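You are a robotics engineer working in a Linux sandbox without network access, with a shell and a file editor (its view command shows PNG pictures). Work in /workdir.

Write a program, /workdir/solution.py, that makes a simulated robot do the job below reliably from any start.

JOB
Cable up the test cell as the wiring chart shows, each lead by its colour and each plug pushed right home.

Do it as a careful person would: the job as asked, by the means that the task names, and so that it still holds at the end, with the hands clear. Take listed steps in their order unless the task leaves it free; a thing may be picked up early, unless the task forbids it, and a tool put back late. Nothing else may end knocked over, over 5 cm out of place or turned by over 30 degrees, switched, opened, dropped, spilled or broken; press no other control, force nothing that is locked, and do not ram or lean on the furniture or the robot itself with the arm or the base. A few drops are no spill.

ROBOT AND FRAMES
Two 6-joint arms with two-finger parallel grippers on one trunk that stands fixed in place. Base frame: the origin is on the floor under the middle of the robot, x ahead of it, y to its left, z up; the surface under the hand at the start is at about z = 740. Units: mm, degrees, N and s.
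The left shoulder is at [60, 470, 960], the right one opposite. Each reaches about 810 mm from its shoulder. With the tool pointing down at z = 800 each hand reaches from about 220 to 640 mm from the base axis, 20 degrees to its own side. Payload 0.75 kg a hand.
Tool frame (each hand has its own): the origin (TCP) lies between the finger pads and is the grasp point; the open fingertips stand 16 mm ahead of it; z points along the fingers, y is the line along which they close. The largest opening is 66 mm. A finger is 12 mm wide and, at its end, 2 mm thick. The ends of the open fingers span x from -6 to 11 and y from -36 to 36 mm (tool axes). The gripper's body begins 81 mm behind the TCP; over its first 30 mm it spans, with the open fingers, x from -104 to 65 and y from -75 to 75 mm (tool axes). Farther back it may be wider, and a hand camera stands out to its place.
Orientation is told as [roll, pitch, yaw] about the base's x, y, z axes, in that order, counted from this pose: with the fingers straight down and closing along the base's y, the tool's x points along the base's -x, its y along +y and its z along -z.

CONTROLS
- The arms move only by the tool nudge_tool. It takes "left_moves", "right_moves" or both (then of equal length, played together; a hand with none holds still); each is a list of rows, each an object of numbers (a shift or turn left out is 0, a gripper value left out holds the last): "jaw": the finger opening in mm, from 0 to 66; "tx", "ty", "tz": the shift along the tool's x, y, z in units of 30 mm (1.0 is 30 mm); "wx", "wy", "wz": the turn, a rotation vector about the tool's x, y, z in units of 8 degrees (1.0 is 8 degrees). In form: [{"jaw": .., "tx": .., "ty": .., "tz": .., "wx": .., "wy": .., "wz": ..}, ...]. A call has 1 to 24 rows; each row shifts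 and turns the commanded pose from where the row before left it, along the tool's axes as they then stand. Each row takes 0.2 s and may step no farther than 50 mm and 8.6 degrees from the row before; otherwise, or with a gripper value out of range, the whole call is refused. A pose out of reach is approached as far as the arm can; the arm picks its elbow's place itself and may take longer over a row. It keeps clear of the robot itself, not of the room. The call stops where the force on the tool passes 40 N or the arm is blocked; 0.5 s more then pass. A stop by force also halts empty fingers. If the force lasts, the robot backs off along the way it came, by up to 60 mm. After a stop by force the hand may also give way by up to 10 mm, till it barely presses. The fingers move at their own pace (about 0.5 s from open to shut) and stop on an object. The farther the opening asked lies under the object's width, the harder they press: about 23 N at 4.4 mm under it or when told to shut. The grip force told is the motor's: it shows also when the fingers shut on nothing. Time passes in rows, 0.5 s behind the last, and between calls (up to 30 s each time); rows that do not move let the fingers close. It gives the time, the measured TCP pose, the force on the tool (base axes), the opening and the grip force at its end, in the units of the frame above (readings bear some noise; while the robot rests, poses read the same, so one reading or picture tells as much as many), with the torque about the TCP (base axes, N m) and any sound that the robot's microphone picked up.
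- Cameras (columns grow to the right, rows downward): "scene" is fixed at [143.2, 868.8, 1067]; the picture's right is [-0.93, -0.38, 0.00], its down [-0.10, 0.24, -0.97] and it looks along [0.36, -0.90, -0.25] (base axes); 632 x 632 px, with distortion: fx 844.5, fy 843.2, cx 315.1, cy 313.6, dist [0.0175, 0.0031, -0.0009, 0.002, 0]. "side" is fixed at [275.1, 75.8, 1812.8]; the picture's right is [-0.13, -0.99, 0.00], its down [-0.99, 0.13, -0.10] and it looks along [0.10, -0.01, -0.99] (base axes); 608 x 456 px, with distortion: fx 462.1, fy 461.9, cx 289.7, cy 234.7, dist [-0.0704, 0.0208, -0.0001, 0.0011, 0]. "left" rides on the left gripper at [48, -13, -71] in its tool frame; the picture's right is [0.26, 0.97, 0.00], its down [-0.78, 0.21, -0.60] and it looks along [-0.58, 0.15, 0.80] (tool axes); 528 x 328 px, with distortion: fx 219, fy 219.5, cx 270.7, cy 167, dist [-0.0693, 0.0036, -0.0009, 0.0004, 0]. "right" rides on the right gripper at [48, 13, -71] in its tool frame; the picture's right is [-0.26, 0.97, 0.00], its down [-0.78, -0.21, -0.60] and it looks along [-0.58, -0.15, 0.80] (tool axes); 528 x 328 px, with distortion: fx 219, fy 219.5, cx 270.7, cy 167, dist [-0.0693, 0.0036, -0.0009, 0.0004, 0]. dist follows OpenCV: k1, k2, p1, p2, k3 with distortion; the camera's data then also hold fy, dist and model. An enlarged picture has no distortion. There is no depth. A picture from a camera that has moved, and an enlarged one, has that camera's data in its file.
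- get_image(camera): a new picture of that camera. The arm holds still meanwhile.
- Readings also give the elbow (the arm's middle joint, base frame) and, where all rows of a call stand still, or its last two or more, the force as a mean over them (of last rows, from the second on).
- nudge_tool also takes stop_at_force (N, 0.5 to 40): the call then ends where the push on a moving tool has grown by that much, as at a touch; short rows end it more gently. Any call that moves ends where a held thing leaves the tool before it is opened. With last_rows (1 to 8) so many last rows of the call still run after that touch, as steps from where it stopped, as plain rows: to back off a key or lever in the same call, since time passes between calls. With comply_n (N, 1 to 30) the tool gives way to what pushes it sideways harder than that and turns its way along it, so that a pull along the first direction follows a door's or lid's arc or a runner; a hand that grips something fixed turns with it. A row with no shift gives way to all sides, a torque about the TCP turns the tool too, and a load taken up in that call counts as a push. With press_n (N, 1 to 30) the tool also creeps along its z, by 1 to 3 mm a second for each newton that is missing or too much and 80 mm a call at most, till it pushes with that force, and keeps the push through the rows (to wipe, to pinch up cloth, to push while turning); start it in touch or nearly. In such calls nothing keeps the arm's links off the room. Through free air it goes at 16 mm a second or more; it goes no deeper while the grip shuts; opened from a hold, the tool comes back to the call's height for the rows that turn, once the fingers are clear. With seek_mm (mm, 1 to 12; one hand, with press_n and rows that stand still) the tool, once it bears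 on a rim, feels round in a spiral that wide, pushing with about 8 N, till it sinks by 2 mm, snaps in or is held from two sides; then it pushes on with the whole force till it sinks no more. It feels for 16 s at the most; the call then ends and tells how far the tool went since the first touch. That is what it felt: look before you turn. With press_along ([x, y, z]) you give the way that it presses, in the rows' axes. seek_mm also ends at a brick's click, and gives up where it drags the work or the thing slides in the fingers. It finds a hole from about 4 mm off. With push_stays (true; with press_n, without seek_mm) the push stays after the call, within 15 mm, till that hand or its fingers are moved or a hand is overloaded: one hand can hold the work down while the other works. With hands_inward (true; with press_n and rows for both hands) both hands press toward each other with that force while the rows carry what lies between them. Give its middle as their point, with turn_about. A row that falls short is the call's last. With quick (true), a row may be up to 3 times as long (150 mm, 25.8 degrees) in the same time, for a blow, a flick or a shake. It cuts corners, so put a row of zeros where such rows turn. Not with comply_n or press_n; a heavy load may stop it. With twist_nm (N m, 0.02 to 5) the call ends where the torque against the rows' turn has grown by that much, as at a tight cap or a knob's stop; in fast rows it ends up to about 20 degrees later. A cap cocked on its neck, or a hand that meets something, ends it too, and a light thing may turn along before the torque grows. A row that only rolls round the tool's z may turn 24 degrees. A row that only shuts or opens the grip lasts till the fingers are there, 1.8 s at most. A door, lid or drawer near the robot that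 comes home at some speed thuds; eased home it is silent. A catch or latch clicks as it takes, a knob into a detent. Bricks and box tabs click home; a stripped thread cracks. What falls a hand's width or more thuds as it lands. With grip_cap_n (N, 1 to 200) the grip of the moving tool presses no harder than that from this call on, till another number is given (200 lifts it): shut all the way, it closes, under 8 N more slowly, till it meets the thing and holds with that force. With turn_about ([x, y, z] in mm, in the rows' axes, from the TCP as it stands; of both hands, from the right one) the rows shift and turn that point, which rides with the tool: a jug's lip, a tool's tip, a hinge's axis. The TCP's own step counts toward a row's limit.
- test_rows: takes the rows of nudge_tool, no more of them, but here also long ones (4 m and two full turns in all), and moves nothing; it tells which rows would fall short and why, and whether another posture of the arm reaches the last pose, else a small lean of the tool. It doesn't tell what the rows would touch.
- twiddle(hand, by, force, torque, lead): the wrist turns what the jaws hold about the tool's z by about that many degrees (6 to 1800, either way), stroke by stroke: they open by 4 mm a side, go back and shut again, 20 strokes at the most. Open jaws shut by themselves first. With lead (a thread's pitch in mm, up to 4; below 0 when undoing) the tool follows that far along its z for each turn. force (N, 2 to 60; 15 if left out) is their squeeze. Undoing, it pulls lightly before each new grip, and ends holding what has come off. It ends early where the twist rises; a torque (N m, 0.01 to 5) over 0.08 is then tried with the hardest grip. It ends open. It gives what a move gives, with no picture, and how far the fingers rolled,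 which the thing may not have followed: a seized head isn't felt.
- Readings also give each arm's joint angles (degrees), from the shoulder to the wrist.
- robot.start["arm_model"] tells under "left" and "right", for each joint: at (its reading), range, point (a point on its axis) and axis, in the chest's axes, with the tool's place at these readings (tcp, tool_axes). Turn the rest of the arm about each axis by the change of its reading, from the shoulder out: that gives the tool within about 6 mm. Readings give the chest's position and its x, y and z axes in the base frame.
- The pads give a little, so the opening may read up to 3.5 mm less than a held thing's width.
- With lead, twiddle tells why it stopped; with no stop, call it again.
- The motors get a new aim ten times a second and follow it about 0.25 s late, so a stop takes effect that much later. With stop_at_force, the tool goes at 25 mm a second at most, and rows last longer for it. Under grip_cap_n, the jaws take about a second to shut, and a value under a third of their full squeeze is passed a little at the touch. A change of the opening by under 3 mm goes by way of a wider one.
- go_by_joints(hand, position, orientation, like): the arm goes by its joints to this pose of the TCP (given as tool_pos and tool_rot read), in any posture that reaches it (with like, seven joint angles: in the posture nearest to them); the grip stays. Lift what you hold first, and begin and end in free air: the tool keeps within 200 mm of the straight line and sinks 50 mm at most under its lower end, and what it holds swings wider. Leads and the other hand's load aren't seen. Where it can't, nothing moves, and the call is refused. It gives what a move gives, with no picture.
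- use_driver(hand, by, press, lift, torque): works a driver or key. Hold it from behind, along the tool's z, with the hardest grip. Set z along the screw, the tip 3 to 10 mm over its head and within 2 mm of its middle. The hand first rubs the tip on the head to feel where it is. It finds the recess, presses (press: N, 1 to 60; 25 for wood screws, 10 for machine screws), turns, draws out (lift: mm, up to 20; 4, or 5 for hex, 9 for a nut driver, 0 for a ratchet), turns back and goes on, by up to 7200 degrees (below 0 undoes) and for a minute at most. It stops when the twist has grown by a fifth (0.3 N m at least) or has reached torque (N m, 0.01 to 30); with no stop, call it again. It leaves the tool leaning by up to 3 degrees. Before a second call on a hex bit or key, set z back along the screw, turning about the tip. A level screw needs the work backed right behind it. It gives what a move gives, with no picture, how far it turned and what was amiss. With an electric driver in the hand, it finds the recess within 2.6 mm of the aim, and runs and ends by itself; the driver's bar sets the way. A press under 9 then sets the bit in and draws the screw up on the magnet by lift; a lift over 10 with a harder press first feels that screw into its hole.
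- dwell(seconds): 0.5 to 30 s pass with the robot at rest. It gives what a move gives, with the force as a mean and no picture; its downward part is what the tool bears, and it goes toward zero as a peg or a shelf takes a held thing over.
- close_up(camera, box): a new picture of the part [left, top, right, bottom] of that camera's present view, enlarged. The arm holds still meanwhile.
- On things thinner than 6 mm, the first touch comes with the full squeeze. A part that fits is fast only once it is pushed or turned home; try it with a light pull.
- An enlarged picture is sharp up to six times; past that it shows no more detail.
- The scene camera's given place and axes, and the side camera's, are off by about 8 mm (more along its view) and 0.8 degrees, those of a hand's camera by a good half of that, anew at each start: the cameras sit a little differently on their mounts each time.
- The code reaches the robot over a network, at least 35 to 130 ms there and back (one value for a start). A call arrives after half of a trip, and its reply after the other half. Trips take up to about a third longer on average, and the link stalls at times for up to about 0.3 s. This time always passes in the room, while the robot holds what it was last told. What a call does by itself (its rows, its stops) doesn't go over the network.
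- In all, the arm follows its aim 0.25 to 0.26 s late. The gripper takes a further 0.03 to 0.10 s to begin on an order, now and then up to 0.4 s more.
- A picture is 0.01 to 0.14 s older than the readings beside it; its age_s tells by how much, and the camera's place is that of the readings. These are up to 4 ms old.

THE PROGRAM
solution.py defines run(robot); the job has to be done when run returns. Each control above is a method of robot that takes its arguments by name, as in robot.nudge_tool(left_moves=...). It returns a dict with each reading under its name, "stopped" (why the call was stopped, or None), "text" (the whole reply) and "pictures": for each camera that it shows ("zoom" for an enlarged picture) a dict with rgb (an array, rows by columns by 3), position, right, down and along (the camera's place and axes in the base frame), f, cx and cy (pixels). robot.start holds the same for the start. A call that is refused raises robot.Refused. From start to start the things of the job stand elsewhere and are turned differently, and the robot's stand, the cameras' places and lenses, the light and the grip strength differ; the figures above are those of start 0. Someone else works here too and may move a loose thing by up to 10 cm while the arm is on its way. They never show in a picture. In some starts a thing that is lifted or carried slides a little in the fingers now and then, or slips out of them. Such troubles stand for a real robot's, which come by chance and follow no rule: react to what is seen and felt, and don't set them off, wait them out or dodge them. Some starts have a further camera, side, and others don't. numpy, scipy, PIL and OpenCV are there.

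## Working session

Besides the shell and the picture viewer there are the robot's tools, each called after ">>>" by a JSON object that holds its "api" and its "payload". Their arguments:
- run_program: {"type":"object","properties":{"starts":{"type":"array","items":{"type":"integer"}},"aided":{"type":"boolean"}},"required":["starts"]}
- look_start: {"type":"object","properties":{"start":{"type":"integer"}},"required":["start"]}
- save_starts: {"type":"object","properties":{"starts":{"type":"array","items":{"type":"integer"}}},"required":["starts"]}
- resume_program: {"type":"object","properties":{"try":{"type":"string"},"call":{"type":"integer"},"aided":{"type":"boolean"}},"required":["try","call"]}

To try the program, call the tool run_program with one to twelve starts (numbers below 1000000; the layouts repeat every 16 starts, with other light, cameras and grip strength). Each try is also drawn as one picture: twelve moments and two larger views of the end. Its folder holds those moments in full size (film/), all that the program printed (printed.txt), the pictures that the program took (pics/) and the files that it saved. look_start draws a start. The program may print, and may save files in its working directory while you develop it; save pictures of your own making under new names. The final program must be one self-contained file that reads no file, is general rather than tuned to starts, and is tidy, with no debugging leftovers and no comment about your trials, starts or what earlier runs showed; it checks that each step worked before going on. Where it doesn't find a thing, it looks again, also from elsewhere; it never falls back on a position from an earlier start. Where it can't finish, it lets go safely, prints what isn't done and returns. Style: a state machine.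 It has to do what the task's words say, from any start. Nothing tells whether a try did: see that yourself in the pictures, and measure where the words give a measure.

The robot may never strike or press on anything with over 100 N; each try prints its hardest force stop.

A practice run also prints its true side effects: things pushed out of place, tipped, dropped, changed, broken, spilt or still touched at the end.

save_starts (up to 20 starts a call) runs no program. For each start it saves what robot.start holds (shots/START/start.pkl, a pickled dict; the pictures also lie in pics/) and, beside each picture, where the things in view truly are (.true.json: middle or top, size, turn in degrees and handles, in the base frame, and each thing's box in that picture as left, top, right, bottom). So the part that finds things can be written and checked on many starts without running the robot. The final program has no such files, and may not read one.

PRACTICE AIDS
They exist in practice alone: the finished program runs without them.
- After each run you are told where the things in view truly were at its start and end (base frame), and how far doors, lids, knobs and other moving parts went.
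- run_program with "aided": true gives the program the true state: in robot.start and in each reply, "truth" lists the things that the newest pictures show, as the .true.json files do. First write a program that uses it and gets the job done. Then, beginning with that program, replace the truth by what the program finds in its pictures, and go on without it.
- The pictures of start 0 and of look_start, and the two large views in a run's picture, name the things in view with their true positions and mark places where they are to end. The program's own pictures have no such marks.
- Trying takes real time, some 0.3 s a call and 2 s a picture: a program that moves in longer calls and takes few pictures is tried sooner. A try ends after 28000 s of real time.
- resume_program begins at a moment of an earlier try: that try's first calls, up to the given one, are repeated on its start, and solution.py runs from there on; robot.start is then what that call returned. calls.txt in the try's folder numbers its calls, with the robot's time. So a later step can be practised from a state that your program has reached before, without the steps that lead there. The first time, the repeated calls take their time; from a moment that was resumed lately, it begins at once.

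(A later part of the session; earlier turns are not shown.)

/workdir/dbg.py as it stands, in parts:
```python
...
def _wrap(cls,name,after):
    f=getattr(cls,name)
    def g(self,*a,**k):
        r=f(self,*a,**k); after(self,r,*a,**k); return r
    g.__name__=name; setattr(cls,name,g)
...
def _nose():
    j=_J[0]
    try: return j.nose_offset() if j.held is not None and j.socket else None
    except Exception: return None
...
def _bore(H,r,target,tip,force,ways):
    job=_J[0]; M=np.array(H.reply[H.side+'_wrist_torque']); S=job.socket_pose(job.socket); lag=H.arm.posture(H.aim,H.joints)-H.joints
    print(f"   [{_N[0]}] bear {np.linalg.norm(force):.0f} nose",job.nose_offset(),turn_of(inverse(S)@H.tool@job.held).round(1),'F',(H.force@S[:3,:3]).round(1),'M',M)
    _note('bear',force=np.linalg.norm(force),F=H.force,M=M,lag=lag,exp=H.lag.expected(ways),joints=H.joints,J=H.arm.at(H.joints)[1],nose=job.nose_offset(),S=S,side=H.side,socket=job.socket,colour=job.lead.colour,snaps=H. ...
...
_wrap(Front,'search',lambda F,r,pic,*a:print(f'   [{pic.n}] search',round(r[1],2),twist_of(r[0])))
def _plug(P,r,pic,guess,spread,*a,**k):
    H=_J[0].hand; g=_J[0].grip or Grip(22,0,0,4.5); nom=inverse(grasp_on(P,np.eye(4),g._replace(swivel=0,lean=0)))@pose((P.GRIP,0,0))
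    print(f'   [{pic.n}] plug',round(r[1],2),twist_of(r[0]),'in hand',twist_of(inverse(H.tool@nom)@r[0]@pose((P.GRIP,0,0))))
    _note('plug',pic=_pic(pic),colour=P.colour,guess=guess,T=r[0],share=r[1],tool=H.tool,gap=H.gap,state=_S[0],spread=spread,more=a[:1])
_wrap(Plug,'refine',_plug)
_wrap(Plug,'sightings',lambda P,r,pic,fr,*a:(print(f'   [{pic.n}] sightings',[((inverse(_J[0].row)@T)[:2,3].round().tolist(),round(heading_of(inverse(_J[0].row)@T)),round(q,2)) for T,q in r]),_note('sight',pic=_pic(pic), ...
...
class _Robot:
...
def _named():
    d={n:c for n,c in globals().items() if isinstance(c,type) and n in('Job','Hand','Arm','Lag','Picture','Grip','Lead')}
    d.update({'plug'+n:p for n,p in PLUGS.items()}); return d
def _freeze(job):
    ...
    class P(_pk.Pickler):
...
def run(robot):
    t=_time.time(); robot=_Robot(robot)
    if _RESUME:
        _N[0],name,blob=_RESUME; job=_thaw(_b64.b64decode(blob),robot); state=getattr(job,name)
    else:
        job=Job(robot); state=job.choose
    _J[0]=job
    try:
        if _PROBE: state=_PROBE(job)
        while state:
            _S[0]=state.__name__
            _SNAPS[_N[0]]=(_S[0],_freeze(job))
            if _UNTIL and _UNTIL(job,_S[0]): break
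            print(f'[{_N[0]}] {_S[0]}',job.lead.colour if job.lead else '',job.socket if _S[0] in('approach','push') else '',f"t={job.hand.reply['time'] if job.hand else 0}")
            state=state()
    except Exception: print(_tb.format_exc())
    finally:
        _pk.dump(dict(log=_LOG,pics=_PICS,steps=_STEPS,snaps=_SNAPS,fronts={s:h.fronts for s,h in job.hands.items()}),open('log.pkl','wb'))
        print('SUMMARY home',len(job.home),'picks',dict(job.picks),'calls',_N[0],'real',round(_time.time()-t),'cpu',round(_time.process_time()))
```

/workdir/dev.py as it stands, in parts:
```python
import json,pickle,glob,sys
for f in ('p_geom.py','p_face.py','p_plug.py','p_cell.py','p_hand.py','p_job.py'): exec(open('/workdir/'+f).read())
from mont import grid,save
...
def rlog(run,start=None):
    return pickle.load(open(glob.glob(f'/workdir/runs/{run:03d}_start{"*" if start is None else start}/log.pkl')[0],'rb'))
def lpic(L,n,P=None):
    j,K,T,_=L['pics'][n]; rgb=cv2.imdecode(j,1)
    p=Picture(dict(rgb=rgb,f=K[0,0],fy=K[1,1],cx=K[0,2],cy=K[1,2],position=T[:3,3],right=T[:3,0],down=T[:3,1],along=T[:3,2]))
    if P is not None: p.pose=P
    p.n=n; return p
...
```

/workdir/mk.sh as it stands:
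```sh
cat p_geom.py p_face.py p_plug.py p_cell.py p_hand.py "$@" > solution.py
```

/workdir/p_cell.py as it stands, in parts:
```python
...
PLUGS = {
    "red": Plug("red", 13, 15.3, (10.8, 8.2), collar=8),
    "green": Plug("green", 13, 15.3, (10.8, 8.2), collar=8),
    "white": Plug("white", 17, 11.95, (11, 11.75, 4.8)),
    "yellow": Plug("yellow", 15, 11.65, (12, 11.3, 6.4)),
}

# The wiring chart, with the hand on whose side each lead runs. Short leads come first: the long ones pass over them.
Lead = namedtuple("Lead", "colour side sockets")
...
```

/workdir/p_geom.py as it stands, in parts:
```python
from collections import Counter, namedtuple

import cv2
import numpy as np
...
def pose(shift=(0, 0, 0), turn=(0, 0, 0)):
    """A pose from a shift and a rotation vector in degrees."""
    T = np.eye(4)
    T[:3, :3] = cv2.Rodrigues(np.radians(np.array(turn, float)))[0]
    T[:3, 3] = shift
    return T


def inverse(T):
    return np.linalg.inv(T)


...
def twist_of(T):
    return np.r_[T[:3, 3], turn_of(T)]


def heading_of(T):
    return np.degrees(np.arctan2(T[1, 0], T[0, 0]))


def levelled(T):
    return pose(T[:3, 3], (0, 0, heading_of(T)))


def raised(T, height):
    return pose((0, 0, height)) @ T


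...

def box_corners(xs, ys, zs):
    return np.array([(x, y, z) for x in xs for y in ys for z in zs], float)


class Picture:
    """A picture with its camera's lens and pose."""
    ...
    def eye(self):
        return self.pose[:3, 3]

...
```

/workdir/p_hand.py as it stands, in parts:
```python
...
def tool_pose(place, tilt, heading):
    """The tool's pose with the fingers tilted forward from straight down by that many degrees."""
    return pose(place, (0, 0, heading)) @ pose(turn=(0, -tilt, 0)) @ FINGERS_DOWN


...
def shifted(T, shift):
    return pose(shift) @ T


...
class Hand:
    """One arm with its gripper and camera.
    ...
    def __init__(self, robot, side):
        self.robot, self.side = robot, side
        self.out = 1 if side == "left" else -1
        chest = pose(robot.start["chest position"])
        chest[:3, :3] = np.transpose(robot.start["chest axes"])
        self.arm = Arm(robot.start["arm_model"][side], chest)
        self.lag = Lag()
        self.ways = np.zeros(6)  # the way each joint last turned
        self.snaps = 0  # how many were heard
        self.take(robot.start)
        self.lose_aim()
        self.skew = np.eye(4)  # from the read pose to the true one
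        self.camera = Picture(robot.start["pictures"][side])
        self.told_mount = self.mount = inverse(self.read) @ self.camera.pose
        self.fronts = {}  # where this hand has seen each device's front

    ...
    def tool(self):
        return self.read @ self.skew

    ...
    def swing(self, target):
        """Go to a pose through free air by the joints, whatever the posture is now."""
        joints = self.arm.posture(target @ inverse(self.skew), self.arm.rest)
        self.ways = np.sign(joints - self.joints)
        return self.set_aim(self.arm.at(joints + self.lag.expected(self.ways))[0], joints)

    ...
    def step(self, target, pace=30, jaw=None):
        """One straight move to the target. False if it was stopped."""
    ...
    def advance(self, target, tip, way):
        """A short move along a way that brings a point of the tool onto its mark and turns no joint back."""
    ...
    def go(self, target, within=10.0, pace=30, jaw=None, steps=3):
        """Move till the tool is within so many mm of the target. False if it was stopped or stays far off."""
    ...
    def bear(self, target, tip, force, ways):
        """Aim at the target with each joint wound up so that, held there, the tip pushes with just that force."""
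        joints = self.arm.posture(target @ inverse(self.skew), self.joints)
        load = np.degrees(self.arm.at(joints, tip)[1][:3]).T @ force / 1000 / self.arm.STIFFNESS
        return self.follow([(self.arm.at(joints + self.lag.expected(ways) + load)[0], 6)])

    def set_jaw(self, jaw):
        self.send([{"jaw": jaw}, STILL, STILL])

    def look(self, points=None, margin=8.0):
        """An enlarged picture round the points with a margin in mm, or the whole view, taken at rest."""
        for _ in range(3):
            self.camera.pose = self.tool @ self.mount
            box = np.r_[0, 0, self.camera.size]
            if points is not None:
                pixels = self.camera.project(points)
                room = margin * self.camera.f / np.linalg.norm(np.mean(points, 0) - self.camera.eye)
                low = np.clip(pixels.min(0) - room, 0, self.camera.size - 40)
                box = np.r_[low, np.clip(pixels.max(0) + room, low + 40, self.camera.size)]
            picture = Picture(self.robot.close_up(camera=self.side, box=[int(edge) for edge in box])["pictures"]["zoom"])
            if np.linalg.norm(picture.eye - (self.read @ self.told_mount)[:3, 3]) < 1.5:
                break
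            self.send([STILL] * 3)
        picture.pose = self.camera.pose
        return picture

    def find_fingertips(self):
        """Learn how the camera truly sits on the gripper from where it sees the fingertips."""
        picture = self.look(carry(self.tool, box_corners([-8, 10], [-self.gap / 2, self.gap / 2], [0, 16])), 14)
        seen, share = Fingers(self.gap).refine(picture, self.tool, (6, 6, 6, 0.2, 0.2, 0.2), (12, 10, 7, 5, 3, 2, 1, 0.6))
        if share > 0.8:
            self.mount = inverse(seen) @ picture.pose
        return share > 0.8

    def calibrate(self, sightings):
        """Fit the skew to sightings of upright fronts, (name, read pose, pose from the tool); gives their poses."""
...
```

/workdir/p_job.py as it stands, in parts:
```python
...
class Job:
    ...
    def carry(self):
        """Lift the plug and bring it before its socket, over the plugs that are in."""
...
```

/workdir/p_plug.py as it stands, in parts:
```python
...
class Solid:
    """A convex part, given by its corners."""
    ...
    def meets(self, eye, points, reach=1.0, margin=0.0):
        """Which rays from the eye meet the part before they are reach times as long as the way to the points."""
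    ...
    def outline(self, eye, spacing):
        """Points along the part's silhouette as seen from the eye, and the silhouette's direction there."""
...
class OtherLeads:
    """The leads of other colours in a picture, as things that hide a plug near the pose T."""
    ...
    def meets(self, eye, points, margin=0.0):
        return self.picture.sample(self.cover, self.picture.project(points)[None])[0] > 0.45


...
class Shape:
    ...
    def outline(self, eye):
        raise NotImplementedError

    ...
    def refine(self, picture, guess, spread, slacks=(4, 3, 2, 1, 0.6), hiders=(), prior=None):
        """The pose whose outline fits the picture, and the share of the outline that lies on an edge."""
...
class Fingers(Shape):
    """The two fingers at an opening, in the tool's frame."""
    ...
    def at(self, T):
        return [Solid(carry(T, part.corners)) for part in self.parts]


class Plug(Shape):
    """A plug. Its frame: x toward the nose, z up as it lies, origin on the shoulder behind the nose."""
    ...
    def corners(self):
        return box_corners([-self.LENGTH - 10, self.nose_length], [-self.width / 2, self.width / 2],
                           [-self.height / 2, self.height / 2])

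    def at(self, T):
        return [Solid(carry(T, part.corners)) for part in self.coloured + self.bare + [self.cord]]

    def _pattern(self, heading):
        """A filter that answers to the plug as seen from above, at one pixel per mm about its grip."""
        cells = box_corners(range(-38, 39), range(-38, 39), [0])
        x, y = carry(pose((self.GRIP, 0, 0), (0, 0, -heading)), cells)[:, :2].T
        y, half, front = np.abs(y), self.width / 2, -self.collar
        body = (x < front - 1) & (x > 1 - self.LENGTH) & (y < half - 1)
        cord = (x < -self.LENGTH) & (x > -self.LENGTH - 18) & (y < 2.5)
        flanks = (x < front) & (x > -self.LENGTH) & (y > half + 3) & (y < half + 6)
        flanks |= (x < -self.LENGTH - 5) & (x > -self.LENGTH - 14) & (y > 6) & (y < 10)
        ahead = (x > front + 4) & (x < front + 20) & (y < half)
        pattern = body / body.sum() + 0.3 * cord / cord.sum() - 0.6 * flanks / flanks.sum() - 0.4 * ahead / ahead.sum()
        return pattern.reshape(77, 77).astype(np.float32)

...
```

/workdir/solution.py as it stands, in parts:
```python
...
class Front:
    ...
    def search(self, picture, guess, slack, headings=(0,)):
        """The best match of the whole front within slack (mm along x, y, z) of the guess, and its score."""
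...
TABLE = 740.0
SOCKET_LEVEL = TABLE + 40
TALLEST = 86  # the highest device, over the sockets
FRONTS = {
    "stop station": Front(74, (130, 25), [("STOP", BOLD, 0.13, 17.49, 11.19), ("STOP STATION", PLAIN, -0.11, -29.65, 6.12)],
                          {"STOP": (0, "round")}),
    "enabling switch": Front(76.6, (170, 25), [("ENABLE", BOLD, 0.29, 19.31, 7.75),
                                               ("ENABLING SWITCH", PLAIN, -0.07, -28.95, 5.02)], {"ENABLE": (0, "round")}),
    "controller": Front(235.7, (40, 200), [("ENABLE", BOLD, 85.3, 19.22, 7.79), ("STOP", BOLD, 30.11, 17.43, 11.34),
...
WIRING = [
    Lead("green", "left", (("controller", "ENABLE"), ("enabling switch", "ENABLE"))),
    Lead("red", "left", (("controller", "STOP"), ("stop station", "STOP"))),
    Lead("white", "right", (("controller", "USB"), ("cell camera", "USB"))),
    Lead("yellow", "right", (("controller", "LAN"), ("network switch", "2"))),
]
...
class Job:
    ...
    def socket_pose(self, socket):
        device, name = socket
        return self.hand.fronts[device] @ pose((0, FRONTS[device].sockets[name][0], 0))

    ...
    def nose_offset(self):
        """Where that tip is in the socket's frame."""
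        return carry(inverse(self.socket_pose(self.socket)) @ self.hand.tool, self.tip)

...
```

```bash
cd /workdir && cp p_job.py p_job_020.py && python3 - <<'E'
s=open('p_cell.py').read()
s=s.replace('Plug("red", 13, 15.3,','Plug("red", 12.7, 14.9,').replace('Plug("green", 13, 15.3,','Plug("green", 12.7, 14.9,')
s=s.replace('Plug("white", 17, 11.95,','Plug("white", 17, 12.3,').replace('Plug("yellow", 15, 11.65,','Plug("yellow", 15, 12,')
s=s.replace("# The wiring chart, with the hand on whose side each lead runs. Short leads come first: the long ones pass over them.","# The wiring chart, with the hand on whose side each lead runs.")
s+='''

def cable_path(here, there):
    """How a cable lies between two sockets at these places along the row: points (x, y) of its half next to the first."""
    span = abs(there - here)
    reach, bulge = 370 - span / 3, 0.42 * (380 - span) * np.sign(there - here)
    t = np.linspace(0, 0.5, 30)[:, None]
    return (np.c_[(1 - t) ** 3, 3 * t * (1 - t) ** 2, 3 * t ** 2 * (1 - t), t ** 3]
            @ np.array([(0, here), (-reach, here - bulge), (-reach, there + bulge), (0, there)]))


def clearance(points, others):
    """How far some points (x, y) keep from each of the other sets of points; more than 40 mm is as good as 40."""
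    return min([40.0] + [np.linalg.norm(points[:, None, :2] - other[:, :2], axis=2).min() for other in others])
'''
open('p_cell.py','w').write(s)
s=open('p_plug.py').read()
s=s.replace('''    def _pattern(self, heading):''','''    def spine(self, T, back=30):
        """Points along the plug at T, from its nose to so far behind its shoulder."""
        return carry(T, box_corners(range(10, -back - 1, -10), [0], [0]))

    def best_fit(self, picture, guesses, spread, hiders, prior=lambda guess: guess):
        """The best of the fits from several guesses, at any roll if the plug is round, and its share of the outline."""
        best = (None, 0.0)
        for guess in guesses:
            for roll in (0, 20, -20) if self.round else (0,):
                start = guess @ pose(turn=(roll, 0, 0))
                for slacks in ((1.5, 1, 0.6), (5, 3, 2, 1, 0.6)):
                    fit = self.refine(picture, start, spread, slacks, hiders, prior(start))
                    if fit[1] > best[1] + 0.02:
                        best = fit
                    if best[1] > 0.93:
                        return best
        return best

    def _pattern(self, heading):''')
open('p_plug.py','w').write(s)
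s=open('p_geom.py').read()
s=s.replace('''def levelled(T):
    return pose(T[:3, 3], (0, 0, heading_of(T)))
''','''def roll_of(T):
    return np.degrees(np.arctan2(T[2, 1], T[2, 2]))


def levelled(T):
    return pose(T[:3, 3], (0, 0, heading_of(T)))


def rolled(T, angle):
    return T @ pose(turn=(angle, 0, 0))
''')
open('p_geom.py','w').write(s)
E
cat > t3.py <<'E'
from dev import *
import time
out=[]
for run,s in((20,0),(20,4),(20,6),(20,2)):
    L=rlog(run,s); seen=set(); prev=None; peye=None
    for t,n,k in L['log']:
        if t!='plug' or k['state'] not in('approach','grasp') or n in seen: continue
        seen.add(n); p=lpic(L,n,k['pic']['pose']); P=PLUGS[k['colour']]; t0=time.time()
        g=k['guess'] if k['state']=='approach' or prev is None else prev
        hid=Fingers(k['gap']).at(k['tool'])+[OtherLeads(p,k['colour'],g)]
        way=np.zeros(3) if k['state']=='approach' else (g[:3,3]-peye)/np.linalg.norm(g[:3,3]-peye)
        gs=[shifted(g,d*way) for d in ((0,) if k['state']=='approach' else (0,-7,7))]
        T,sh=P.best_fit(p,gs,(6,6,4,10 if P.round else 4,3,8),hid,lambda G:rolled(levelled(G),roll_of(G)*P.round))
        if sh<.9 or k['share']<.9 or abs(roll_of(T))>8: print(s,n,k['state'],k['colour'],'old %.2f new %.2f'%(k['share'],sh),twist_of(T) if T is not None else None,'roll %.0f'%roll_of(T),'%.1fs'%(time.time()-t0))
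        out.append((k['share'],sh)); prev=T; peye=p.eye
print(np.mean(out,0),len(out))
E
python3 t3.py
```

```text
0 107 grasp red old 0.90 new 0.90 [491.96 307.15 746.87  -0.19   4.74 -40.63] roll -2 0.4s
0 163 grasp red old 0.29 new 0.40 [418.68  34.29 760.28  15.33  16.8  -65.9 ] roll 4 0.3s
0 171 grasp red old 0.30 new 0.97 [427.41  19.05 748.77  63.6  -34.82 -67.03] roll 67 0.0s
0 334 grasp yellow old 0.85 new 0.85 [ 425.38 -244.91  751.1    -2.07   -5.52  -41.95] roll 0 0.1s
0 336 grasp yellow old 0.79 new 0.80 [ 425.2  -244.19  752.72   -3.54   -6.89  -41.76] roll -1 0.1s
0 380 approach red old 0.97 new 0.97 [418.96  32.3  741.9   26.06   1.46 -73.41] roll 19 0.0s
0 382 grasp red old 0.15 new 0.25 [420.74  36.29 746.65  19.23  -6.99 -72.94] roll 18 0.3s
0 387 approach red old 0.97 new 0.98 [418.98  32.39 741.84  26.32   1.32 -73.4 ] roll 19 0.0s
0 389 grasp red old 0.00 new 0.33 [421.9   29.29 744.52  19.97 -12.27 -81.5 ] roll 21 0.3s
0 394 approach red old 0.97 new 0.98 [418.99  32.37 741.83  25.85   1.53 -73.41] roll 19 0.0s
0 396 grasp red old 0.00 new 0.51 [437.06  20.55 728.8   22.48 -10.95 -72.91] roll 23 0.3s
0 401 approach red old 0.99 new 0.98 [419.1   32.36 741.77  26.33   1.09 -73.33] roll 19 0.1s
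0 403 grasp red old 0.14 new 0.36 [414.68  49.64 760.86  79.09  -7.34 -67.52] roll 71 0.3s
0 408 approach red old 0.99 new 0.98 [418.97  32.67 741.93  26.34   1.27 -73.36] roll 19 0.1s
0 410 grasp red old 0.00 new 0.29 [424.69  27.73 739.56  69.85 -34.71 -84.5 ] roll 68 0.3s
0 415 approach red old 0.98 new 0.98 [418.92  32.49 742.    26.37   1.29 -73.49] roll 19 0.0s
0 417 grasp red old 0.00 new 0.50 [435.89  22.59 730.33  19.85 -10.55 -73.41] roll 21 0.3s
4 45 grasp green old 0.81 new 0.87 [395.4   98.22 749.96  -0.8    0.22   9.84] roll -1 0.4s
4 93 approach green old 0.81 new 0.98 [425.06 -47.31 749.27  20.35   2.77 -14.87] roll 20 0.1s
4 95 grasp green old 0.80 new 0.97 [423.55 -47.35 749.    20.4    3.   -15.09] roll 20 0.0s
4 98 grasp green old 0.77 new 0.92 [422.65 -48.12 748.37  19.63   2.97 -15.33] roll 19 0.4s
4 101 grasp green old 1.00 new 0.99 [424.11 -47.49 750.3   18.32   3.33 -14.15] roll 18 0.0s
4 104 grasp green old 0.99 new 0.99 [425.15 -47.4  750.79  18.31   2.75 -13.89] roll 18 0.0s
4 111 approach green old 0.90 new 0.98 [424.95 -48.81 748.45  20.52   1.68 -15.03] roll 20 0.1s
4 113 grasp green old 0.63 new 1.00 [420.68 -48.84 746.46  19.16   3.26 -16.26] roll 18 0.0s
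4 118 approach green old 0.85 new 0.99 [425.04 -49.32 748.16  20.32   1.82 -15.01] roll 20 0.1s
4 121 grasp green old 0.88 new 0.97 [421.56 -48.56 746.92  19.03   2.95 -15.89] roll 18 0.1s
4 124 grasp green old 0.78 new 0.96 [417.09 -52.82 746.51  16.49   2.91 -17.11] roll 16 0.1s
4 128 grasp green old 0.64 new 0.98 [422.57 -49.83 747.66  18.61   2.26 -15.56] roll 18 0.0s
4 222 grasp red old 0.78 new 1.00 [493.89 187.27 748.19   0.69   0.84  -7.08] roll 1 0.3s
4 224 grasp red old 0.70 new 1.00 [495.77 185.35 749.21   1.7   -0.73  -7.97] roll 2 0.0s
4 341 approach white old 0.88 new 0.96 [511.92 -54.12 743.54  -0.33  -2.41 -38.11] roll 0 0.1s
6 87 grasp green old 0.97 new 0.94 [413.08  62.52 746.33  10.77  -2.47 -37.97] roll 11 0.0s
6 175 grasp red old 0.96 new 0.97 [435.43  18.96 746.91  12.23   1.1  -43.62] roll 11 0.0s
6 178 grasp red old 1.00 new 1.00 [434.79  17.91 747.3   14.92  -0.53 -43.23] roll 14 0.0s
2 34 grasp green old 0.77 new 0.99 [466.91 140.22 746.52   1.88   1.77  -9.39] roll 2 0.1s
[0.91 0.95] 135
```

```bash
cd /workdir && cat > p_job.py <<'E'

# ---------------------------------------------------------------------------------------------
# The job, as a state machine: each state does one step, checks it and gives the next state
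# ---------------------------------------------------------------------------------------------

FINGERTIPS = pose((3.5, 0, 16))  # the middle of the fingers' ends, in the tool's frame
GRIPPER_CORNERS = box_corners([-104, 65], [-30, 30], [-81])
OPENINGS = [(13, 4.5), (7, 7.0), (20, 6.0)]  # opening beyond the plug's width, fingertips' height over the table
AIMS = [(0, 0)] * 3 + [(1.2, 0), (0, 1.2), (-1.2, 0), (0, -1.2), (0, 0)]  # off the socket's middle, push by push
MAX_TRIES = 8  # for a socket
MAX_STRAIN = 12

# How the fingers take a plug: tilted toward its nose, swivelled about the upright, leaning aside; the tips' height.
Grip = namedtuple("Grip", "tilt swivel lean height")


def grasp_on(plug, T, grip):
    """The tool's pose for taking a plug that lies at T. It follows some of the plug's pitch and none of its roll."""
    middle = T @ pose((plug.GRIP, 0, 0))
    pitch = np.clip(-np.degrees(np.arcsin(middle[2, 0])), -7, 7)
    tips = levelled(middle) @ pose(turn=(0, pitch, 0)) @ pose((0, 0, grip.height - plug.height / 2), (grip.lean, 0, 0))
    return tips @ tool_pose((0, 0, 0), grip.tilt, grip.swivel) @ inverse(FINGERTIPS)


class Job:
    def __init__(self, robot):
        self.robot = robot
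        self.hands = {side: Hand(robot, side) for side in ("left", "right")}
        self.hand = self.hands["left"]
        self.home = set()  # the sockets whose plug is home
        self.inspected = set()
        self.tries = Counter()  # by socket
        self.loose = {lead: [] for lead in WIRING}  # the poses of the plugs on the table, in the row's frame
        self.unseen = set(WIRING)  # the leads whose plugs have to be looked for
        self.lead = self.plug = self.socket = self.grip = None
        self.front = None  # the pose of the socket's device, as last seen
        self.lying = None  # the pose of the plug to be taken
        self.held = None  # its pose in the tool's frame
        self.room = 0  # how much wider than the plug the fingers open
        self.pushes = 0

    def run(self):
        state, refusals = self.choose, 0
        while state:
            try:
                state = state()
            except self.robot.Refused as refusal:
                print(f"The robot refused a call: {refusal}")
                refusals += 1
                state = self.report if refusals > 5 else self.put_down if self.holding() else self.choose

    # -- Places -------------------------------------------------------------------------------

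    @property
    def row(self):
        """The frame of the row of devices: the controller's front."""
        return self.hand.fronts["controller"]

    def in_row(self, T):
        return (inverse(self.row) @ T)[:3, 3]

    def along_row(self, lead, socket):
        """The y of a socket in the row's frame."""
        fronts, (device, name) = self.hands[lead.side].fronts, socket
        return carry(inverse(fronts["controller"]) @ fronts[device], (0, FRONTS[device].sockets[name][0], 0))[1]

    def path_from(self, lead, socket):
        return cable_path(*(self.along_row(lead, end) for end in sorted(lead.sockets, key=lambda end: end != socket)))

    def open_sockets(self, lead):
        return [socket for socket in lead.sockets if socket not in self.home]

    @property
    def helping(self):
        """Whether the hand is only moving a plug into the other hand's reach."""
        return self.hand.side != self.lead.side

    @property
    def mouth(self):
        """The pose of the socket, which is also that of a plug that is home in it."""
        device, name = self.socket
        return self.front @ pose((0, FRONTS[device].sockets[name][0], 0))

    @property
    def tip(self):
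        """The tip of the held plug, in the tool's frame."""
        return carry(self.held, (self.plug.nose_length, 0, 0))

    @property
    def depth(self):
        """How far that tip is inside the socket."""
        return carry(inverse(self.mouth) @ self.hand.tool, self.tip)[0]

    def before_socket(self, distance, aside=0, above=0):
        """The tool's pose that holds the plug's tip so far before the socket, in line with it."""
        y, z = np.add(AIMS[self.pushes], (aside, above))
        return self.mouth @ pose((-distance - self.plug.nose_length, y, z)) @ inverse(self.held)

    def free_spot(self, y):
        """A pose on the table near that y of the row, clear of the other plugs and cables."""
        taken = [self.plug.spine(T, 100) for plugs in self.loose.values() for T in plugs]
        taken += [self.path_from(lead, socket) for lead in WIRING for socket in lead.sockets if socket in self.home]
        out = self.hands[self.lead.side].out
        spots = [pose((x, y + out * aside, TABLE + self.plug.height / 2 - SOCKET_LEVEL))
                 for x in (-75, -105) for aside in range(-20, 71, 10)]

        def merit(T):
            strain = self.hand.strain(grasp_on(self.plug, self.row @ T, Grip(22, 0, 0, 5)))
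            return clearance(self.plug.spine(T), taken) - abs(T[1, 3] - y) / 5 - 2 * strain

        return self.row @ max(spots, key=merit)

    def best_grip(self, height):
        """The grip that is easiest for the arm, both where the plug lies and where it goes; None if out of reach."""
        hand, plug, options = self.hand, self.plug, []
        destination = self.free_spot(0) if self.helping else self.mouth
        for tilt in (8, 15, 22, 29):
            there = max(hand.strain(grasp_on(plug, destination @ pose((x, 0, 0)), Grip(tilt, 0, 0, height)))
                        for x in (-45, 3))
            for swivel in (0, -12, 12, -24, 24):
                for lean in (0, -8, 8):
                    grip = Grip(tilt, swivel, lean, height + abs(lean) / 6)
                    T = grasp_on(plug, self.lying, grip)
                    here = hand.strain(T)
                    x, _, z = carry(inverse(self.row) @ T, GRIPPER_CORNERS).T
                    if here < MAX_STRAIN and ((x < -15) | (z > TALLEST + 3)).all():
                        options.append((0.6 * here + there + (abs(tilt - 22) + abs(swivel) + 1.3 * abs(lean)) / 3, grip))
        return min(options)[1] if options else None

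    # -- Moves --------------------------------------------------------------------------------

    def travel(self, target, jaw=None):
        """Go to a pose with the empty hand, at a height that clears the leads."""
        hand = self.hand
        if hand.tool[2, 3] < SOCKET_LEVEL + 35:
            hand.step(raised(hand.tool, SOCKET_LEVEL + 55 - hand.tool[2, 3]), 20)
        return hand.go(target, 10, 35, jaw)

    def park(self):
        hand = self.hand
        if hand.tool[2, 3] < SOCKET_LEVEL + 140:
            self.travel(shifted(hand.tool, (min(400 - hand.tool[0, 3], 0), 0, SOCKET_LEVEL + 160 - hand.tool[2, 3])))
        hand.swing(tool_pose((330, hand.out * 330, 1000), 0, 0))

    def take_up(self, lead, side, socket=None):
        """Turn to a lead with that hand; the other one makes room."""
        for self.hand in self.hands.values():
            if self.hand.side != side and (self.hand.out * self.hand.tool[1, 3] < 300 or self.hand.tool[2, 3] < 950):
                self.park()
        self.hand, self.lead, self.plug, self.socket = self.hands[side], lead, PLUGS[lead.colour], socket
        self.held, self.pushes = None, 0
        if socket:
            fronts = self.hands[lead.side].fronts
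            self.front = self.row @ inverse(fronts["controller"]) @ fronts[socket[0]]

    def trouble(self, what, state):
        print(f"{self.lead.colour} lead: {what}")
        return state

    def search_failed(self, what):
        self.tries.update(self.open_sockets(self.lead))
        return self.trouble(what, self.choose)

    # -- Looks --------------------------------------------------------------------------------

    def holding(self):
        return self.held is not None and self.plug.width - 4 < self.hand.gap < self.plug.width + 3

    def hiders(self, picture, T):
        """What may hide parts of the plug at T: the fingers, the other leads and the socket's device."""
        device = Solid(carry(self.mouth, box_corners([0, 40], [-25, 25], [-25, 25])))
        return self.hand.hiders + [OtherLeads(picture, self.plug.colour, T), device]

    def see_front(self, device, guess, slack):
        """Look at a whole front that lies within slack mm of the guess; its pose, or None."""
        front = FRONTS[device]
        picture = self.hand.look(carry(guess, front.outline()), slack)
        guess, _ = front.search(picture, guess, (slack, slack, slack), (-5, 0, 5))
        seen, marks = front.refine(picture, guess, (10, 10, 10, 5, 5, 8), (5, 3, 2, 1, 0.7), self.hand.hiders)
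        return seen if len(marks) > 0.4 * len(front.marks) else None

    def see_socket(self, slack):
        """Correct the pose of the socket's front by what shows of it between the fingers."""
        hand, (device, name) = self.hand, self.socket
        width = 32 if slack > 3 else 14
        picture = hand.look(carry(self.mouth, box_corners([0], [-width, width], [-width, 30])), slack)
        slacks = [s for s in (10, 7, 4, 2, 1, 0.7) if s <= slack]
        spread = (slack / 2,) * 3 + (0.2 * slack,) * 3
        hiders = hand.hiders + self.plug.at(hand.tool @ self.held if self.holding() else self.mouth)
        seen, marks = FRONTS[device].refine(picture, self.front, spread, slacks, hiders, FRONTS[device].sockets[name][0])
        if len(marks) >= 3:
            self.front = seen
        return len(marks) >= 3

    def see_held(self):
        """Measure how the plug sits in the fingers, where it may have slid or turned. False if it sits badly."""
        hand, plug = self.hand, self.plug
        T, pivot = hand.tool @ self.held, pose((plug.GRIP, 0, 0))
        picture = hand.look(carry(T, plug.corners()), 9)
        guesses = [T @ pivot @ pose((slide, 0, lift), (0, turn, 0)) @ inverse(pivot) for slide, lift, turn in (
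            (0, 0, 0), (5, 0, 0), (-5, 0, 0), (0, 0, 14), (0, 0, -14), (0, -4, 0), (0, 4, 0), (10, 0, 0), (-10, 0, 0))]
        seen, share = plug.best_fit(picture, guesses, (4, 0.5, 4, 8 if plug.round else 3, 8, 1.5), self.hiders(picture, T))
        if share < 0.72:
            return False
        self.held = inverse(hand.tool) @ seen
        if plug.round:
            self.held = rolled(self.held, np.degrees(np.arctan2(self.held[1, 2], self.held[1, 1])))
        x, _, z = (inverse(self.held) @ FINGERTIPS)[:3, 3]
        return -28 < x < -8 and z < 4 and 0 < np.degrees(np.arcsin(self.held[2, 0])) < 42

    def see_lying(self, reach):
        """Measure the plug on the table, which lies within reach mm of where it was last seen."""
        plug, last = self.plug, self.lying
        picture = self.hand.look(carry(last, plug.corners()), reach)

        def doubt(sighting):
            change = twist_of(inverse(levelled(last)) @ sighting[0])
            return np.linalg.norm(change[:2]) / 200 + abs(change[5]) / 600 - sighting[1]

        def guesses():
            if reach < 20:
                yield last
            sightings = plug.sightings(picture, levelled(last), (-45 - reach, 10 + reach), (-20 - reach, 20 + reach))
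            yield from (T for T, _ in sorted(sightings, key=doubt)[:2])

        seen, share = plug.best_fit(picture, guesses(), (6, 6, 4, 10 if plug.round else 4, 3, 8), self.hiders(picture, last),
                                    lambda T: rolled(levelled(T), roll_of(T) * plug.round))
        if share > 0.74:
            self.lying = seen
        return share > 0.74

    # -- States -------------------------------------------------------------------------------

    def choose(self):
        """Take up next the plug whose cable will then lie clearest of the plugs that are still loose."""
        leads = [lead for lead in WIRING if any(self.tries[socket] < MAX_TRIES for socket in self.open_sockets(lead))]
        if not leads:
            return self.inspect
        for lead in sorted(leads, key=lambda lead: lead.side != self.hand.side):
            if lead in self.unseen:
                self.take_up(lead, lead.side)
                return self.find if all(device in self.hand.fronts for device, _ in lead.sockets) else self.survey

        options = []
        for lead in leads:
            # The inner plug goes to the controller, the outer one to the device.
            plugs = sorted(self.loose[lead], key=lambda T: self.hands[lead.side].out * T[1, 3])
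            sockets = self.open_sockets(lead)
            if len(plugs) == 1:
                sockets.sort(key=lambda socket: abs(self.along_row(lead, socket) - plugs[0][1, 3]))
            for T, socket in zip(plugs, sockets):
                others = [self.plug.spine(other) for plugs in self.loose.values() for other in plugs if other is not T]
                merit = clearance(self.path_from(lead, socket), others) - 8 * self.tries[socket]
                if self.tries[socket] < MAX_TRIES:
                    options.append((merit + 4 * (lead.side == self.hand.side), lead, socket, T))
        if not options:
            self.unseen.update(leads)
            self.tries.update(socket for lead in leads for socket in self.open_sockets(lead))
            return self.choose
        _, lead, socket, T = max(options, key=lambda option: option[0])
        self.take_up(lead, lead.side, socket)
        self.tries[socket] += 1
        self.loose[lead] = [other for other in self.loose[lead] if other is not T]
        self.unseen.add(lead)
        self.lying = self.row @ T
        return self.approach

    def survey(self):
        """Find the fingertips and the fronts of this hand's devices, and from them the arm's own error."""
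        hand = self.hand
        for y in (200, 260, 140):
            hand.swing(tool_pose((330, hand.out * y, 910), 0, 0))
            hand.set_jaw(66)
            if hand.find_fingertips():
                break
        else:
            return self.search_failed("the camera does not show the fingertips")
        sightings, rough = [], {}

        def record(device, guess, slack):
            seen = self.see_front(device, guess, slack)
            if seen is not None:
                sightings.append((device, hand.read, inverse(hand.tool) @ seen))
                rough.update(hand.calibrate(sightings))
            return seen is not None

        for x, y in ((310, 40), (270, -30), (350, 120)):
            self.travel(tool_pose((x, hand.out * y, 890), 52, 0))
            ahead = pose((x + 225, 0, SOCKET_LEVEL))
            picture = hand.look(carry(ahead, box_corners([-60, 60], [-190, 190], [-40, 40])))
            guess, score = FRONTS["controller"].search(picture, ahead, (90, 130, 35), (-20, -10, 0, 10, 20))
            if score > 0.3 and record("controller", guess, 8):
                break
        else:
            return self.search_failed("the controller is not to be seen")

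        devices = [device for lead in WIRING if lead.side == hand.side for device, _ in lead.sockets[1:]]
        for y, back in ((260, 170), (190, 210), (340, 190)):
            missing = [device for device in devices if device not in rough]
            if missing:
                self.travel(rough["controller"] @ tool_pose((-back, hand.out * y, 135), 35, 0))
                picture = hand.look(carry(rough["controller"], box_corners([0], hand.out * np.array([120, 470]), [-45, 45])))
                for device in missing:
                    picture.pose = hand.tool @ hand.mount
                    beside = rough["controller"] @ pose((0, hand.out * 310, 0))
                    guess, score = FRONTS[device].search(picture, beside, (30, 160, 30), (-6, 0, 6))
                    if score > 0.4:
                        record(device, guess, 8)

        # The arm's error changes with its posture, so the last looks are taken in the posture for plugging in.
        early, near = len(sightings), set()
        for device in sorted(rough, key=lambda name: -hand.out * rough[name][1, 3]):
            middle, tilt = (hand.out * 55, 26) if device == "controller" else (0, 17)
            for back, up in ((135, 65), (90, 36)):
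                self.travel(rough[device] @ tool_pose((-back, middle, up), tilt + (back - 90) / 8, 0))
                if record(device, rough[device], 16):
                    near.add(device)
        if not all(device in near for device, _ in self.lead.sockets):
            return self.search_failed("one of its devices is not to be seen")
        hand.fronts.update(hand.calibrate(sightings[early:]))
        return self.find

    def find(self):
        """Look over the table for the lead's loose plugs."""
        hand, lead = self.hand, self.lead
        wanted, found = len(self.open_sockets(lead)), []
        x, y = -110, np.mean([self.along_row(lead, socket) for socket in lead.sockets])
        if self.loose[lead]:
            x, y = np.mean([T[:2, 3] for T in self.loose[lead]], 0)
        for back, aside in ((0, 0), (0, 1), (0, -1), (1, 0), (1, 1), (1, -1), (0, 2), (0, -2), (1, 2), (1, -2)):
            middle = np.array([np.clip(x, -150, -110) - 110 * back, y + hand.out * 130 * aside])
            middle[1] = hand.out * max(hand.out * middle[1], -40)
            view = self.row @ tool_pose((middle[0] - 70 + 30 * back, middle[1], 170), 20 - 7 * back, 0)
            if hand.out * middle[1] > 520 or hand.strain(view) > MAX_STRAIN:
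                continue
            self.travel(view, jaw=66)
            picture = hand.look(carry(self.row, box_corners(middle[0] + np.array([-100, 100]),
                                                            middle[1] + np.array([-170, 170]), [-35])))
            found += self.plug.sightings(picture, self.row, (middle[0] - 140, -8), (middle[1] - 260, middle[1] + 260))
            found.sort(key=lambda sighting: -sighting[1])
            found = [(T, score) for n, (T, score) in enumerate(found)
                     if all(np.linalg.norm(T[:2, 3] - other[:2, 3]) > 30 for other, _ in found[:n])]
            if sum(score > 1.0 for _, score in found) >= wanted:
                break
        self.loose[lead] = [inverse(self.row) @ T for T, _ in found[:wanted]]
        self.unseen.discard(lead)
        return self.choose if found else self.search_failed("no loose plug is to be seen")

    def approach(self):
        """Hover over the plug, measure it and choose the grip. A plug out of reach is left to the other hand."""
        hand, plug, variant = self.hand, self.plug, self.tries[self.socket] - 1
        self.grip = self.best_grip(OPENINGS[0][1])
        for _ in range(2):
            across = hand.out * self.in_row(self.lying)[1] < -20
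            if not self.helping and across and (self.grip is None or variant > 2):
                return self.hand_over
            if self.grip is None:
                break
            expected = self.lying
            self.travel(grasp_on(plug, self.lying, self.grip) @ pose((0, 0, -78)), jaw=50)
            if not self.see_lying(32):
                return self.trouble("the plug is not where it was seen", self.choose)
            # Beside another cable the fingers open less and stay higher.
            flanks = box_corners(plug.GRIP + np.arange(-8, 9, 4), np.outer((-1, 1), plug.width / 2 + np.arange(2, 14, 2)).flat,
                                 [4 - plug.height / 2])
            crowded = OtherLeads(hand.picture, plug.colour, self.lying).meets(None, carry(self.lying, flanks)).mean() > 0.08
            self.room, height = OPENINGS[(variant + crowded) % len(OPENINGS)]
            self.grip = self.best_grip(height)
            change = twist_of(inverse(levelled(expected)) @ levelled(self.lying))
            if self.grip and np.linalg.norm(change[:2]) < 20 and abs(change[5]) < 12:
                break
        return self.grasp if self.grip else self.trouble("the plug lies out of reach", self.choose)

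    def hand_over(self):
        """Call in the other hand for a plug that lies on its side."""
        T = inverse(self.row) @ self.lying
        other = next(hand for hand in self.hands.values() if hand is not self.hand)
        if not other.fronts:
            return self.trouble("the plug lies out of reach", self.choose)
        self.take_up(self.lead, other.side, self.socket)
        self.lying = self.row @ T
        return self.approach

    def grasp(self):
        """Come down on the plug, looking again on the way, and shut the fingers on it."""
        hand, plug, grip = self.hand, self.plug, self.grip

        def over_plug(height):
            return raised(grasp_on(plug, self.lying, grip), height)

        hand.go(over_plug(24), 4.0, 12, plug.width + self.room + abs(grip.swivel) / 4, 2)
        if not self.see_lying(14):
            return self.trouble("the plug is not where it was seen", self.choose)
        hand.go(over_plug(12), 2.5, 4, steps=2)
        hand.advance(over_plug(0), FINGERTIPS[:3, 3], np.array([0, 0, -1.0]))
        for correction in range(4):
            if not self.see_lying(10):
                return self.trouble("the plug is not between the fingers", self.choose)
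            miss = np.abs(twist_of(inverse(hand.tool) @ over_plug(0))[:3] / (2.5, 3.0, 1.8)).max()
            if miss < 1 or correction == 3:
                break
            hand.step(over_plug(0), 2)
        if miss > 2.2:
            return self.trouble("the fingers do not get down beside the plug", self.choose)
        # Shutting the fingers centres the plug and squares it to them.
        square = inverse(grasp_on(plug, np.eye(4), grip._replace(swivel=0, lean=0))) @ pose((plug.GRIP, 0, 0))
        middle = rolled(self.lying, -roll_of(self.lying)) @ pose((plug.GRIP, 0, 0))
        offset = twist_of(inverse(hand.tool @ square) @ middle) * (1, 0, 1, 0, 1, 0)
        self.held = square @ pose(offset[:3], offset[3:]) @ pose((-plug.GRIP, 0, 0))
        hand.set_jaw(0)
        if not self.holding():
            return self.trouble(f"the fingers shut to {hand.gap:.0f} mm, not on the plug alone", self.let_go)
        return self.push if np.linalg.norm((inverse(self.mouth) @ self.lying)[:3, 3]) < 14 else self.carry

    def carry(self):
        """Lift the plug and bring it before its socket, over the plugs that are in."""
        hand = self.hand
        end = self.before_socket(62)
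        far = abs((inverse(end) @ hand.tool)[1, 3]) > 45
        level = SOCKET_LEVEL + (40 if far else 20)
        lifted = raised(hand.tool, level - hand.tool[2, 3])
        ahead = self.in_row(lifted)[0] + (95 if far else 70)
        arrived = hand.step(shifted(lifted, -max(ahead, 0) * self.row[:3, 0]), 14)
        if arrived and self.holding() and not self.helping:
            arrived = hand.step(raised(end, level - end[2, 3]), 16)
        if not self.holding():
            return self.trouble("the plug slipped out", self.let_go)
        if not arrived:
            return self.trouble("the lead is held back", self.put_down)
        return self.put_down if self.helping else self.sight

    def sight(self):
        """From a hand's breadth before the socket, where it shows between the fingers, measure it and the plug."""
        hand = self.hand
        for aside, above, slack in ((9, 0, 7), (17, 5, 7), (2, -5, 10), (12, -8, 10)):
            hand.go(self.before_socket(45, -hand.out * aside, above), 5.0, 8)
            if not self.holding():
                return self.trouble("the plug slipped out", self.let_go)
            if not self.see_held():
                return self.trouble("the plug sits askew in the fingers", self.put_down)
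            if self.see_socket(slack):
                return self.align
        return self.trouble("the socket is not to be seen", self.put_down)

    def align(self):
        """Bring the plug's tip up to the socket in ever shorter steps, so that no joint has to turn back."""
        hand, way = self.hand, self.mouth[:3, 0]
        hand.step(self.before_socket(26), 4)
        self.see_socket(3)
        for distance in (14, 8, 3.5):
            hand.advance(self.before_socket(distance), self.tip, way)
            if not self.holding():
                return self.trouble("the plug slipped out", self.let_go)
            if distance == 14:
                if not self.see_held():
                    return self.trouble("the plug sits askew in the fingers", self.put_down)
                self.see_socket(2)
        return self.push

    def push(self):
        """Slide the plug in, and where it meets resistance push ever harder, straight along the socket, till it snaps."""
        hand, way, full = self.hand, self.mouth[:3, 0], self.plug.nose_length
        line, snaps, force = self.before_socket(0), hand.snaps, 0.0
        for _ in range(24):
            depth = self.depth
            if not hand.bear(shifted(line, (depth + 2) * way), self.tip, force * way, hand.ways) or hand.snaps > snaps:
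                break
            if self.depth < depth + 1.2:
                force += 3
            # A tip that has not got in is on the rim, and more force would not help.
            if force > (7 if self.depth < 1.2 else 13 if self.depth < 3.5 else 30) or self.depth > full + 4:
                break
        hand.bear(hand.tool, self.tip, 0 * way, 0)
        if hand.snaps > snaps or (self.depth > full - 2 and self.holding() and self.see_held() and self.depth > full - 2):
            return self.release
        return self.withdraw

    def withdraw(self):
        """Draw the plug back for another try."""
        hand = self.hand
        if self.holding():
            hand.step(shifted(hand.tool, -(self.depth + 15) * self.row[:3, 0]), 4)
        if not self.holding():
            return self.trouble("the plug slipped out", self.let_go)
        if self.pushes + 1 == len(AIMS):
            return self.trouble("the plug does not go in", self.put_down)
        self.pushes += 1
        return self.sight

    def release(self):
        """Let go of the plug in its socket and draw the fingers off upward."""
        hand = self.hand
        hand.set_jaw(self.plug.width + 18)
        self.held = None
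        hand.step(shifted(hand.tool, -10 * self.row[:3, 0] + (0, 0, 45)), 10)
        self.home.add(self.socket)
        self.inspected.discard(self.socket)
        return self.choose

    def put_down(self):
        """Lay the plug on a free spot of the table."""
        hand = self.hand
        spot = self.free_spot(0 if self.helping else self.in_row(hand.tool)[1]) @ inverse(self.held)
        for height, pace in ((45, 12), (3, 6)):
            if self.holding():
                hand.step(raised(spot, height), pace)
        return self.let_go

    def let_go(self):
        self.loose[self.lead].append(inverse(self.row) @ self.hand.tool @ self.held)
        self.hand.set_jaw(self.plug.width + 16)
        self.held = None
        return self.choose

    def inspect(self):
        """Turn to a plug that has not been looked at since it went in."""
        due = [(lead, socket) for lead in WIRING for socket in lead.sockets if socket in self.home - self.inspected]
        if not due:
            return self.finish
        lead, socket = min(due, key=lambda pair: (pair[0].side != self.hand.side, self.along_row(*pair)))
        self.take_up(lead, lead.side, socket)
        self.inspected.add(socket)
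        return self.check

    def check(self):
        """See that the plug's shoulder lies against its socket. If not, it is pushed again, or looked for."""
        hand, plug = self.hand, self.plug
        self.room, self.grip = OPENINGS[0][0], Grip(22, 0, 0, OPENINGS[0][1])
        for aside in (0, 15, -15):
            self.travel(grasp_on(plug, self.mouth, self.grip) @ pose((0, aside, -45)), jaw=60)
            if not self.see_socket(7):
                continue
            picture = hand.look(carry(self.mouth, plug.corners()), 12)
            self.lying, share = plug.best_fit(picture, [self.mouth @ pose((x, 0, 0)) for x in (0, -4, -8)],
                                              (4, 0.5, 0.5, 10 if plug.round else 2, 2, 1.5), self.hiders(picture, self.mouth))
            if share > 0.74:
                if (inverse(self.mouth) @ self.lying)[0, 3] > -2.2:
                    return self.inspect
                break
        else:
            self.home.discard(self.socket)
            return self.trouble("the plug is not in its socket", self.choose)
        self.home.discard(self.socket)
        self.tries[self.socket] += 1
        return self.trouble("the plug is not right home", self.grasp if self.tries[self.socket] <= MAX_TRIES else self.choose)

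    def finish(self):
        for self.hand in self.hands.values():
            self.park()
        return self.report

    def report(self):
        for lead in WIRING:
            for device, name in self.open_sockets(lead):
                print(f"Not done: the {lead.colour} lead is not home in socket {name} of the {device}.")
        return None


def run(robot):
    Job(robot).run()
E
python3 - <<'E'
s=open('p_hand.py').read()
s=s.replace("""        picture.pose = self.camera.pose
        return picture""","""        picture.pose = self.camera.pose
        self.picture = picture
        return picture""")
s=s.replace("""        self.camera = Picture(robot.start["pictures"][side])
""","""        self.camera = Picture(robot.start["pictures"][side])
        self.picture = None  # the last one taken
""")
open('p_hand.py','w').write(s)
s=open('p_plug.py').read()
s=s.replace("start = guess @ pose(turn=(roll, 0, 0))","start = rolled(guess, roll)")
open('p_plug.py','w').write(s)
s=open('p_geom.py').read()
s=s.replace("""def box_corners(xs, ys, zs):
    return np.array([(x, y, z) for x in xs for y in ys for z in zs], float)""","""def box_corners(xs, ys, zs):
    return np.array(list(product(xs, ys, zs)), float)""").replace("from collections import Counter, namedtuple\n","from collections import Counter, namedtuple\nfrom itertools import product\n")
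open('p_geom.py','w').write(s)
s=open('dbg.py').read()
s=s.replace("try: return j.nose_offset() if j.held is not None and j.socket else None","try: return carry(inverse(j.mouth)@j.hand.tool,j.tip) if j.held is not None and j.socket else None")
s=s.replace("S=job.socket_pose(job.socket)","S=job.mouth").replace("job.nose_offset()","_nose()")
s=s.replace("""def _plug(P,r,pic,guess,spread,*a,**k):
""","""def _plug(P,r,pic,guesses,spread,*a,**k):
    if r[0] is None: print(f'   [{pic.n}] plug none'); return
    guess=r[0]
""").replace("_wrap(Plug,'refine',_plug)","_wrap(Plug,'best_fit',_plug)").replace(",more=a[:1])",",mouth=_J[0].mouth)")
s=s.replace("""'in hand',twist_of(inverse(H.tool@nom)@r[0]@pose((P.GRIP,0,0))))""","""'in hand',twist_of(inverse(H.tool@nom)@r[0]@pose((P.GRIP,0,0))),('SEAT',twist_of(inverse(_J[0].mouth)@r[0])) if _S[0]=='check' else '')""")
s=s.replace("dict(job.picks)","sum(job.tries.values())").replace("job.socket if _S[0] in('approach','push')","job.socket if _S[0] in('approach','push','check')")
s=s.replace("d.update({'plug'+n:p for n,p in PLUGS.items()})","d.update({'plug'+n:p for n,p in PLUGS.items()})")
open('dbg.py','w').write(s)
E
sh mk.sh p_job.py dbg.py && python3 -c "import solution" && python3 -m pyflakes solution.py 2>&1 | head
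```

```text
python3.13: No module named pyflakes
```

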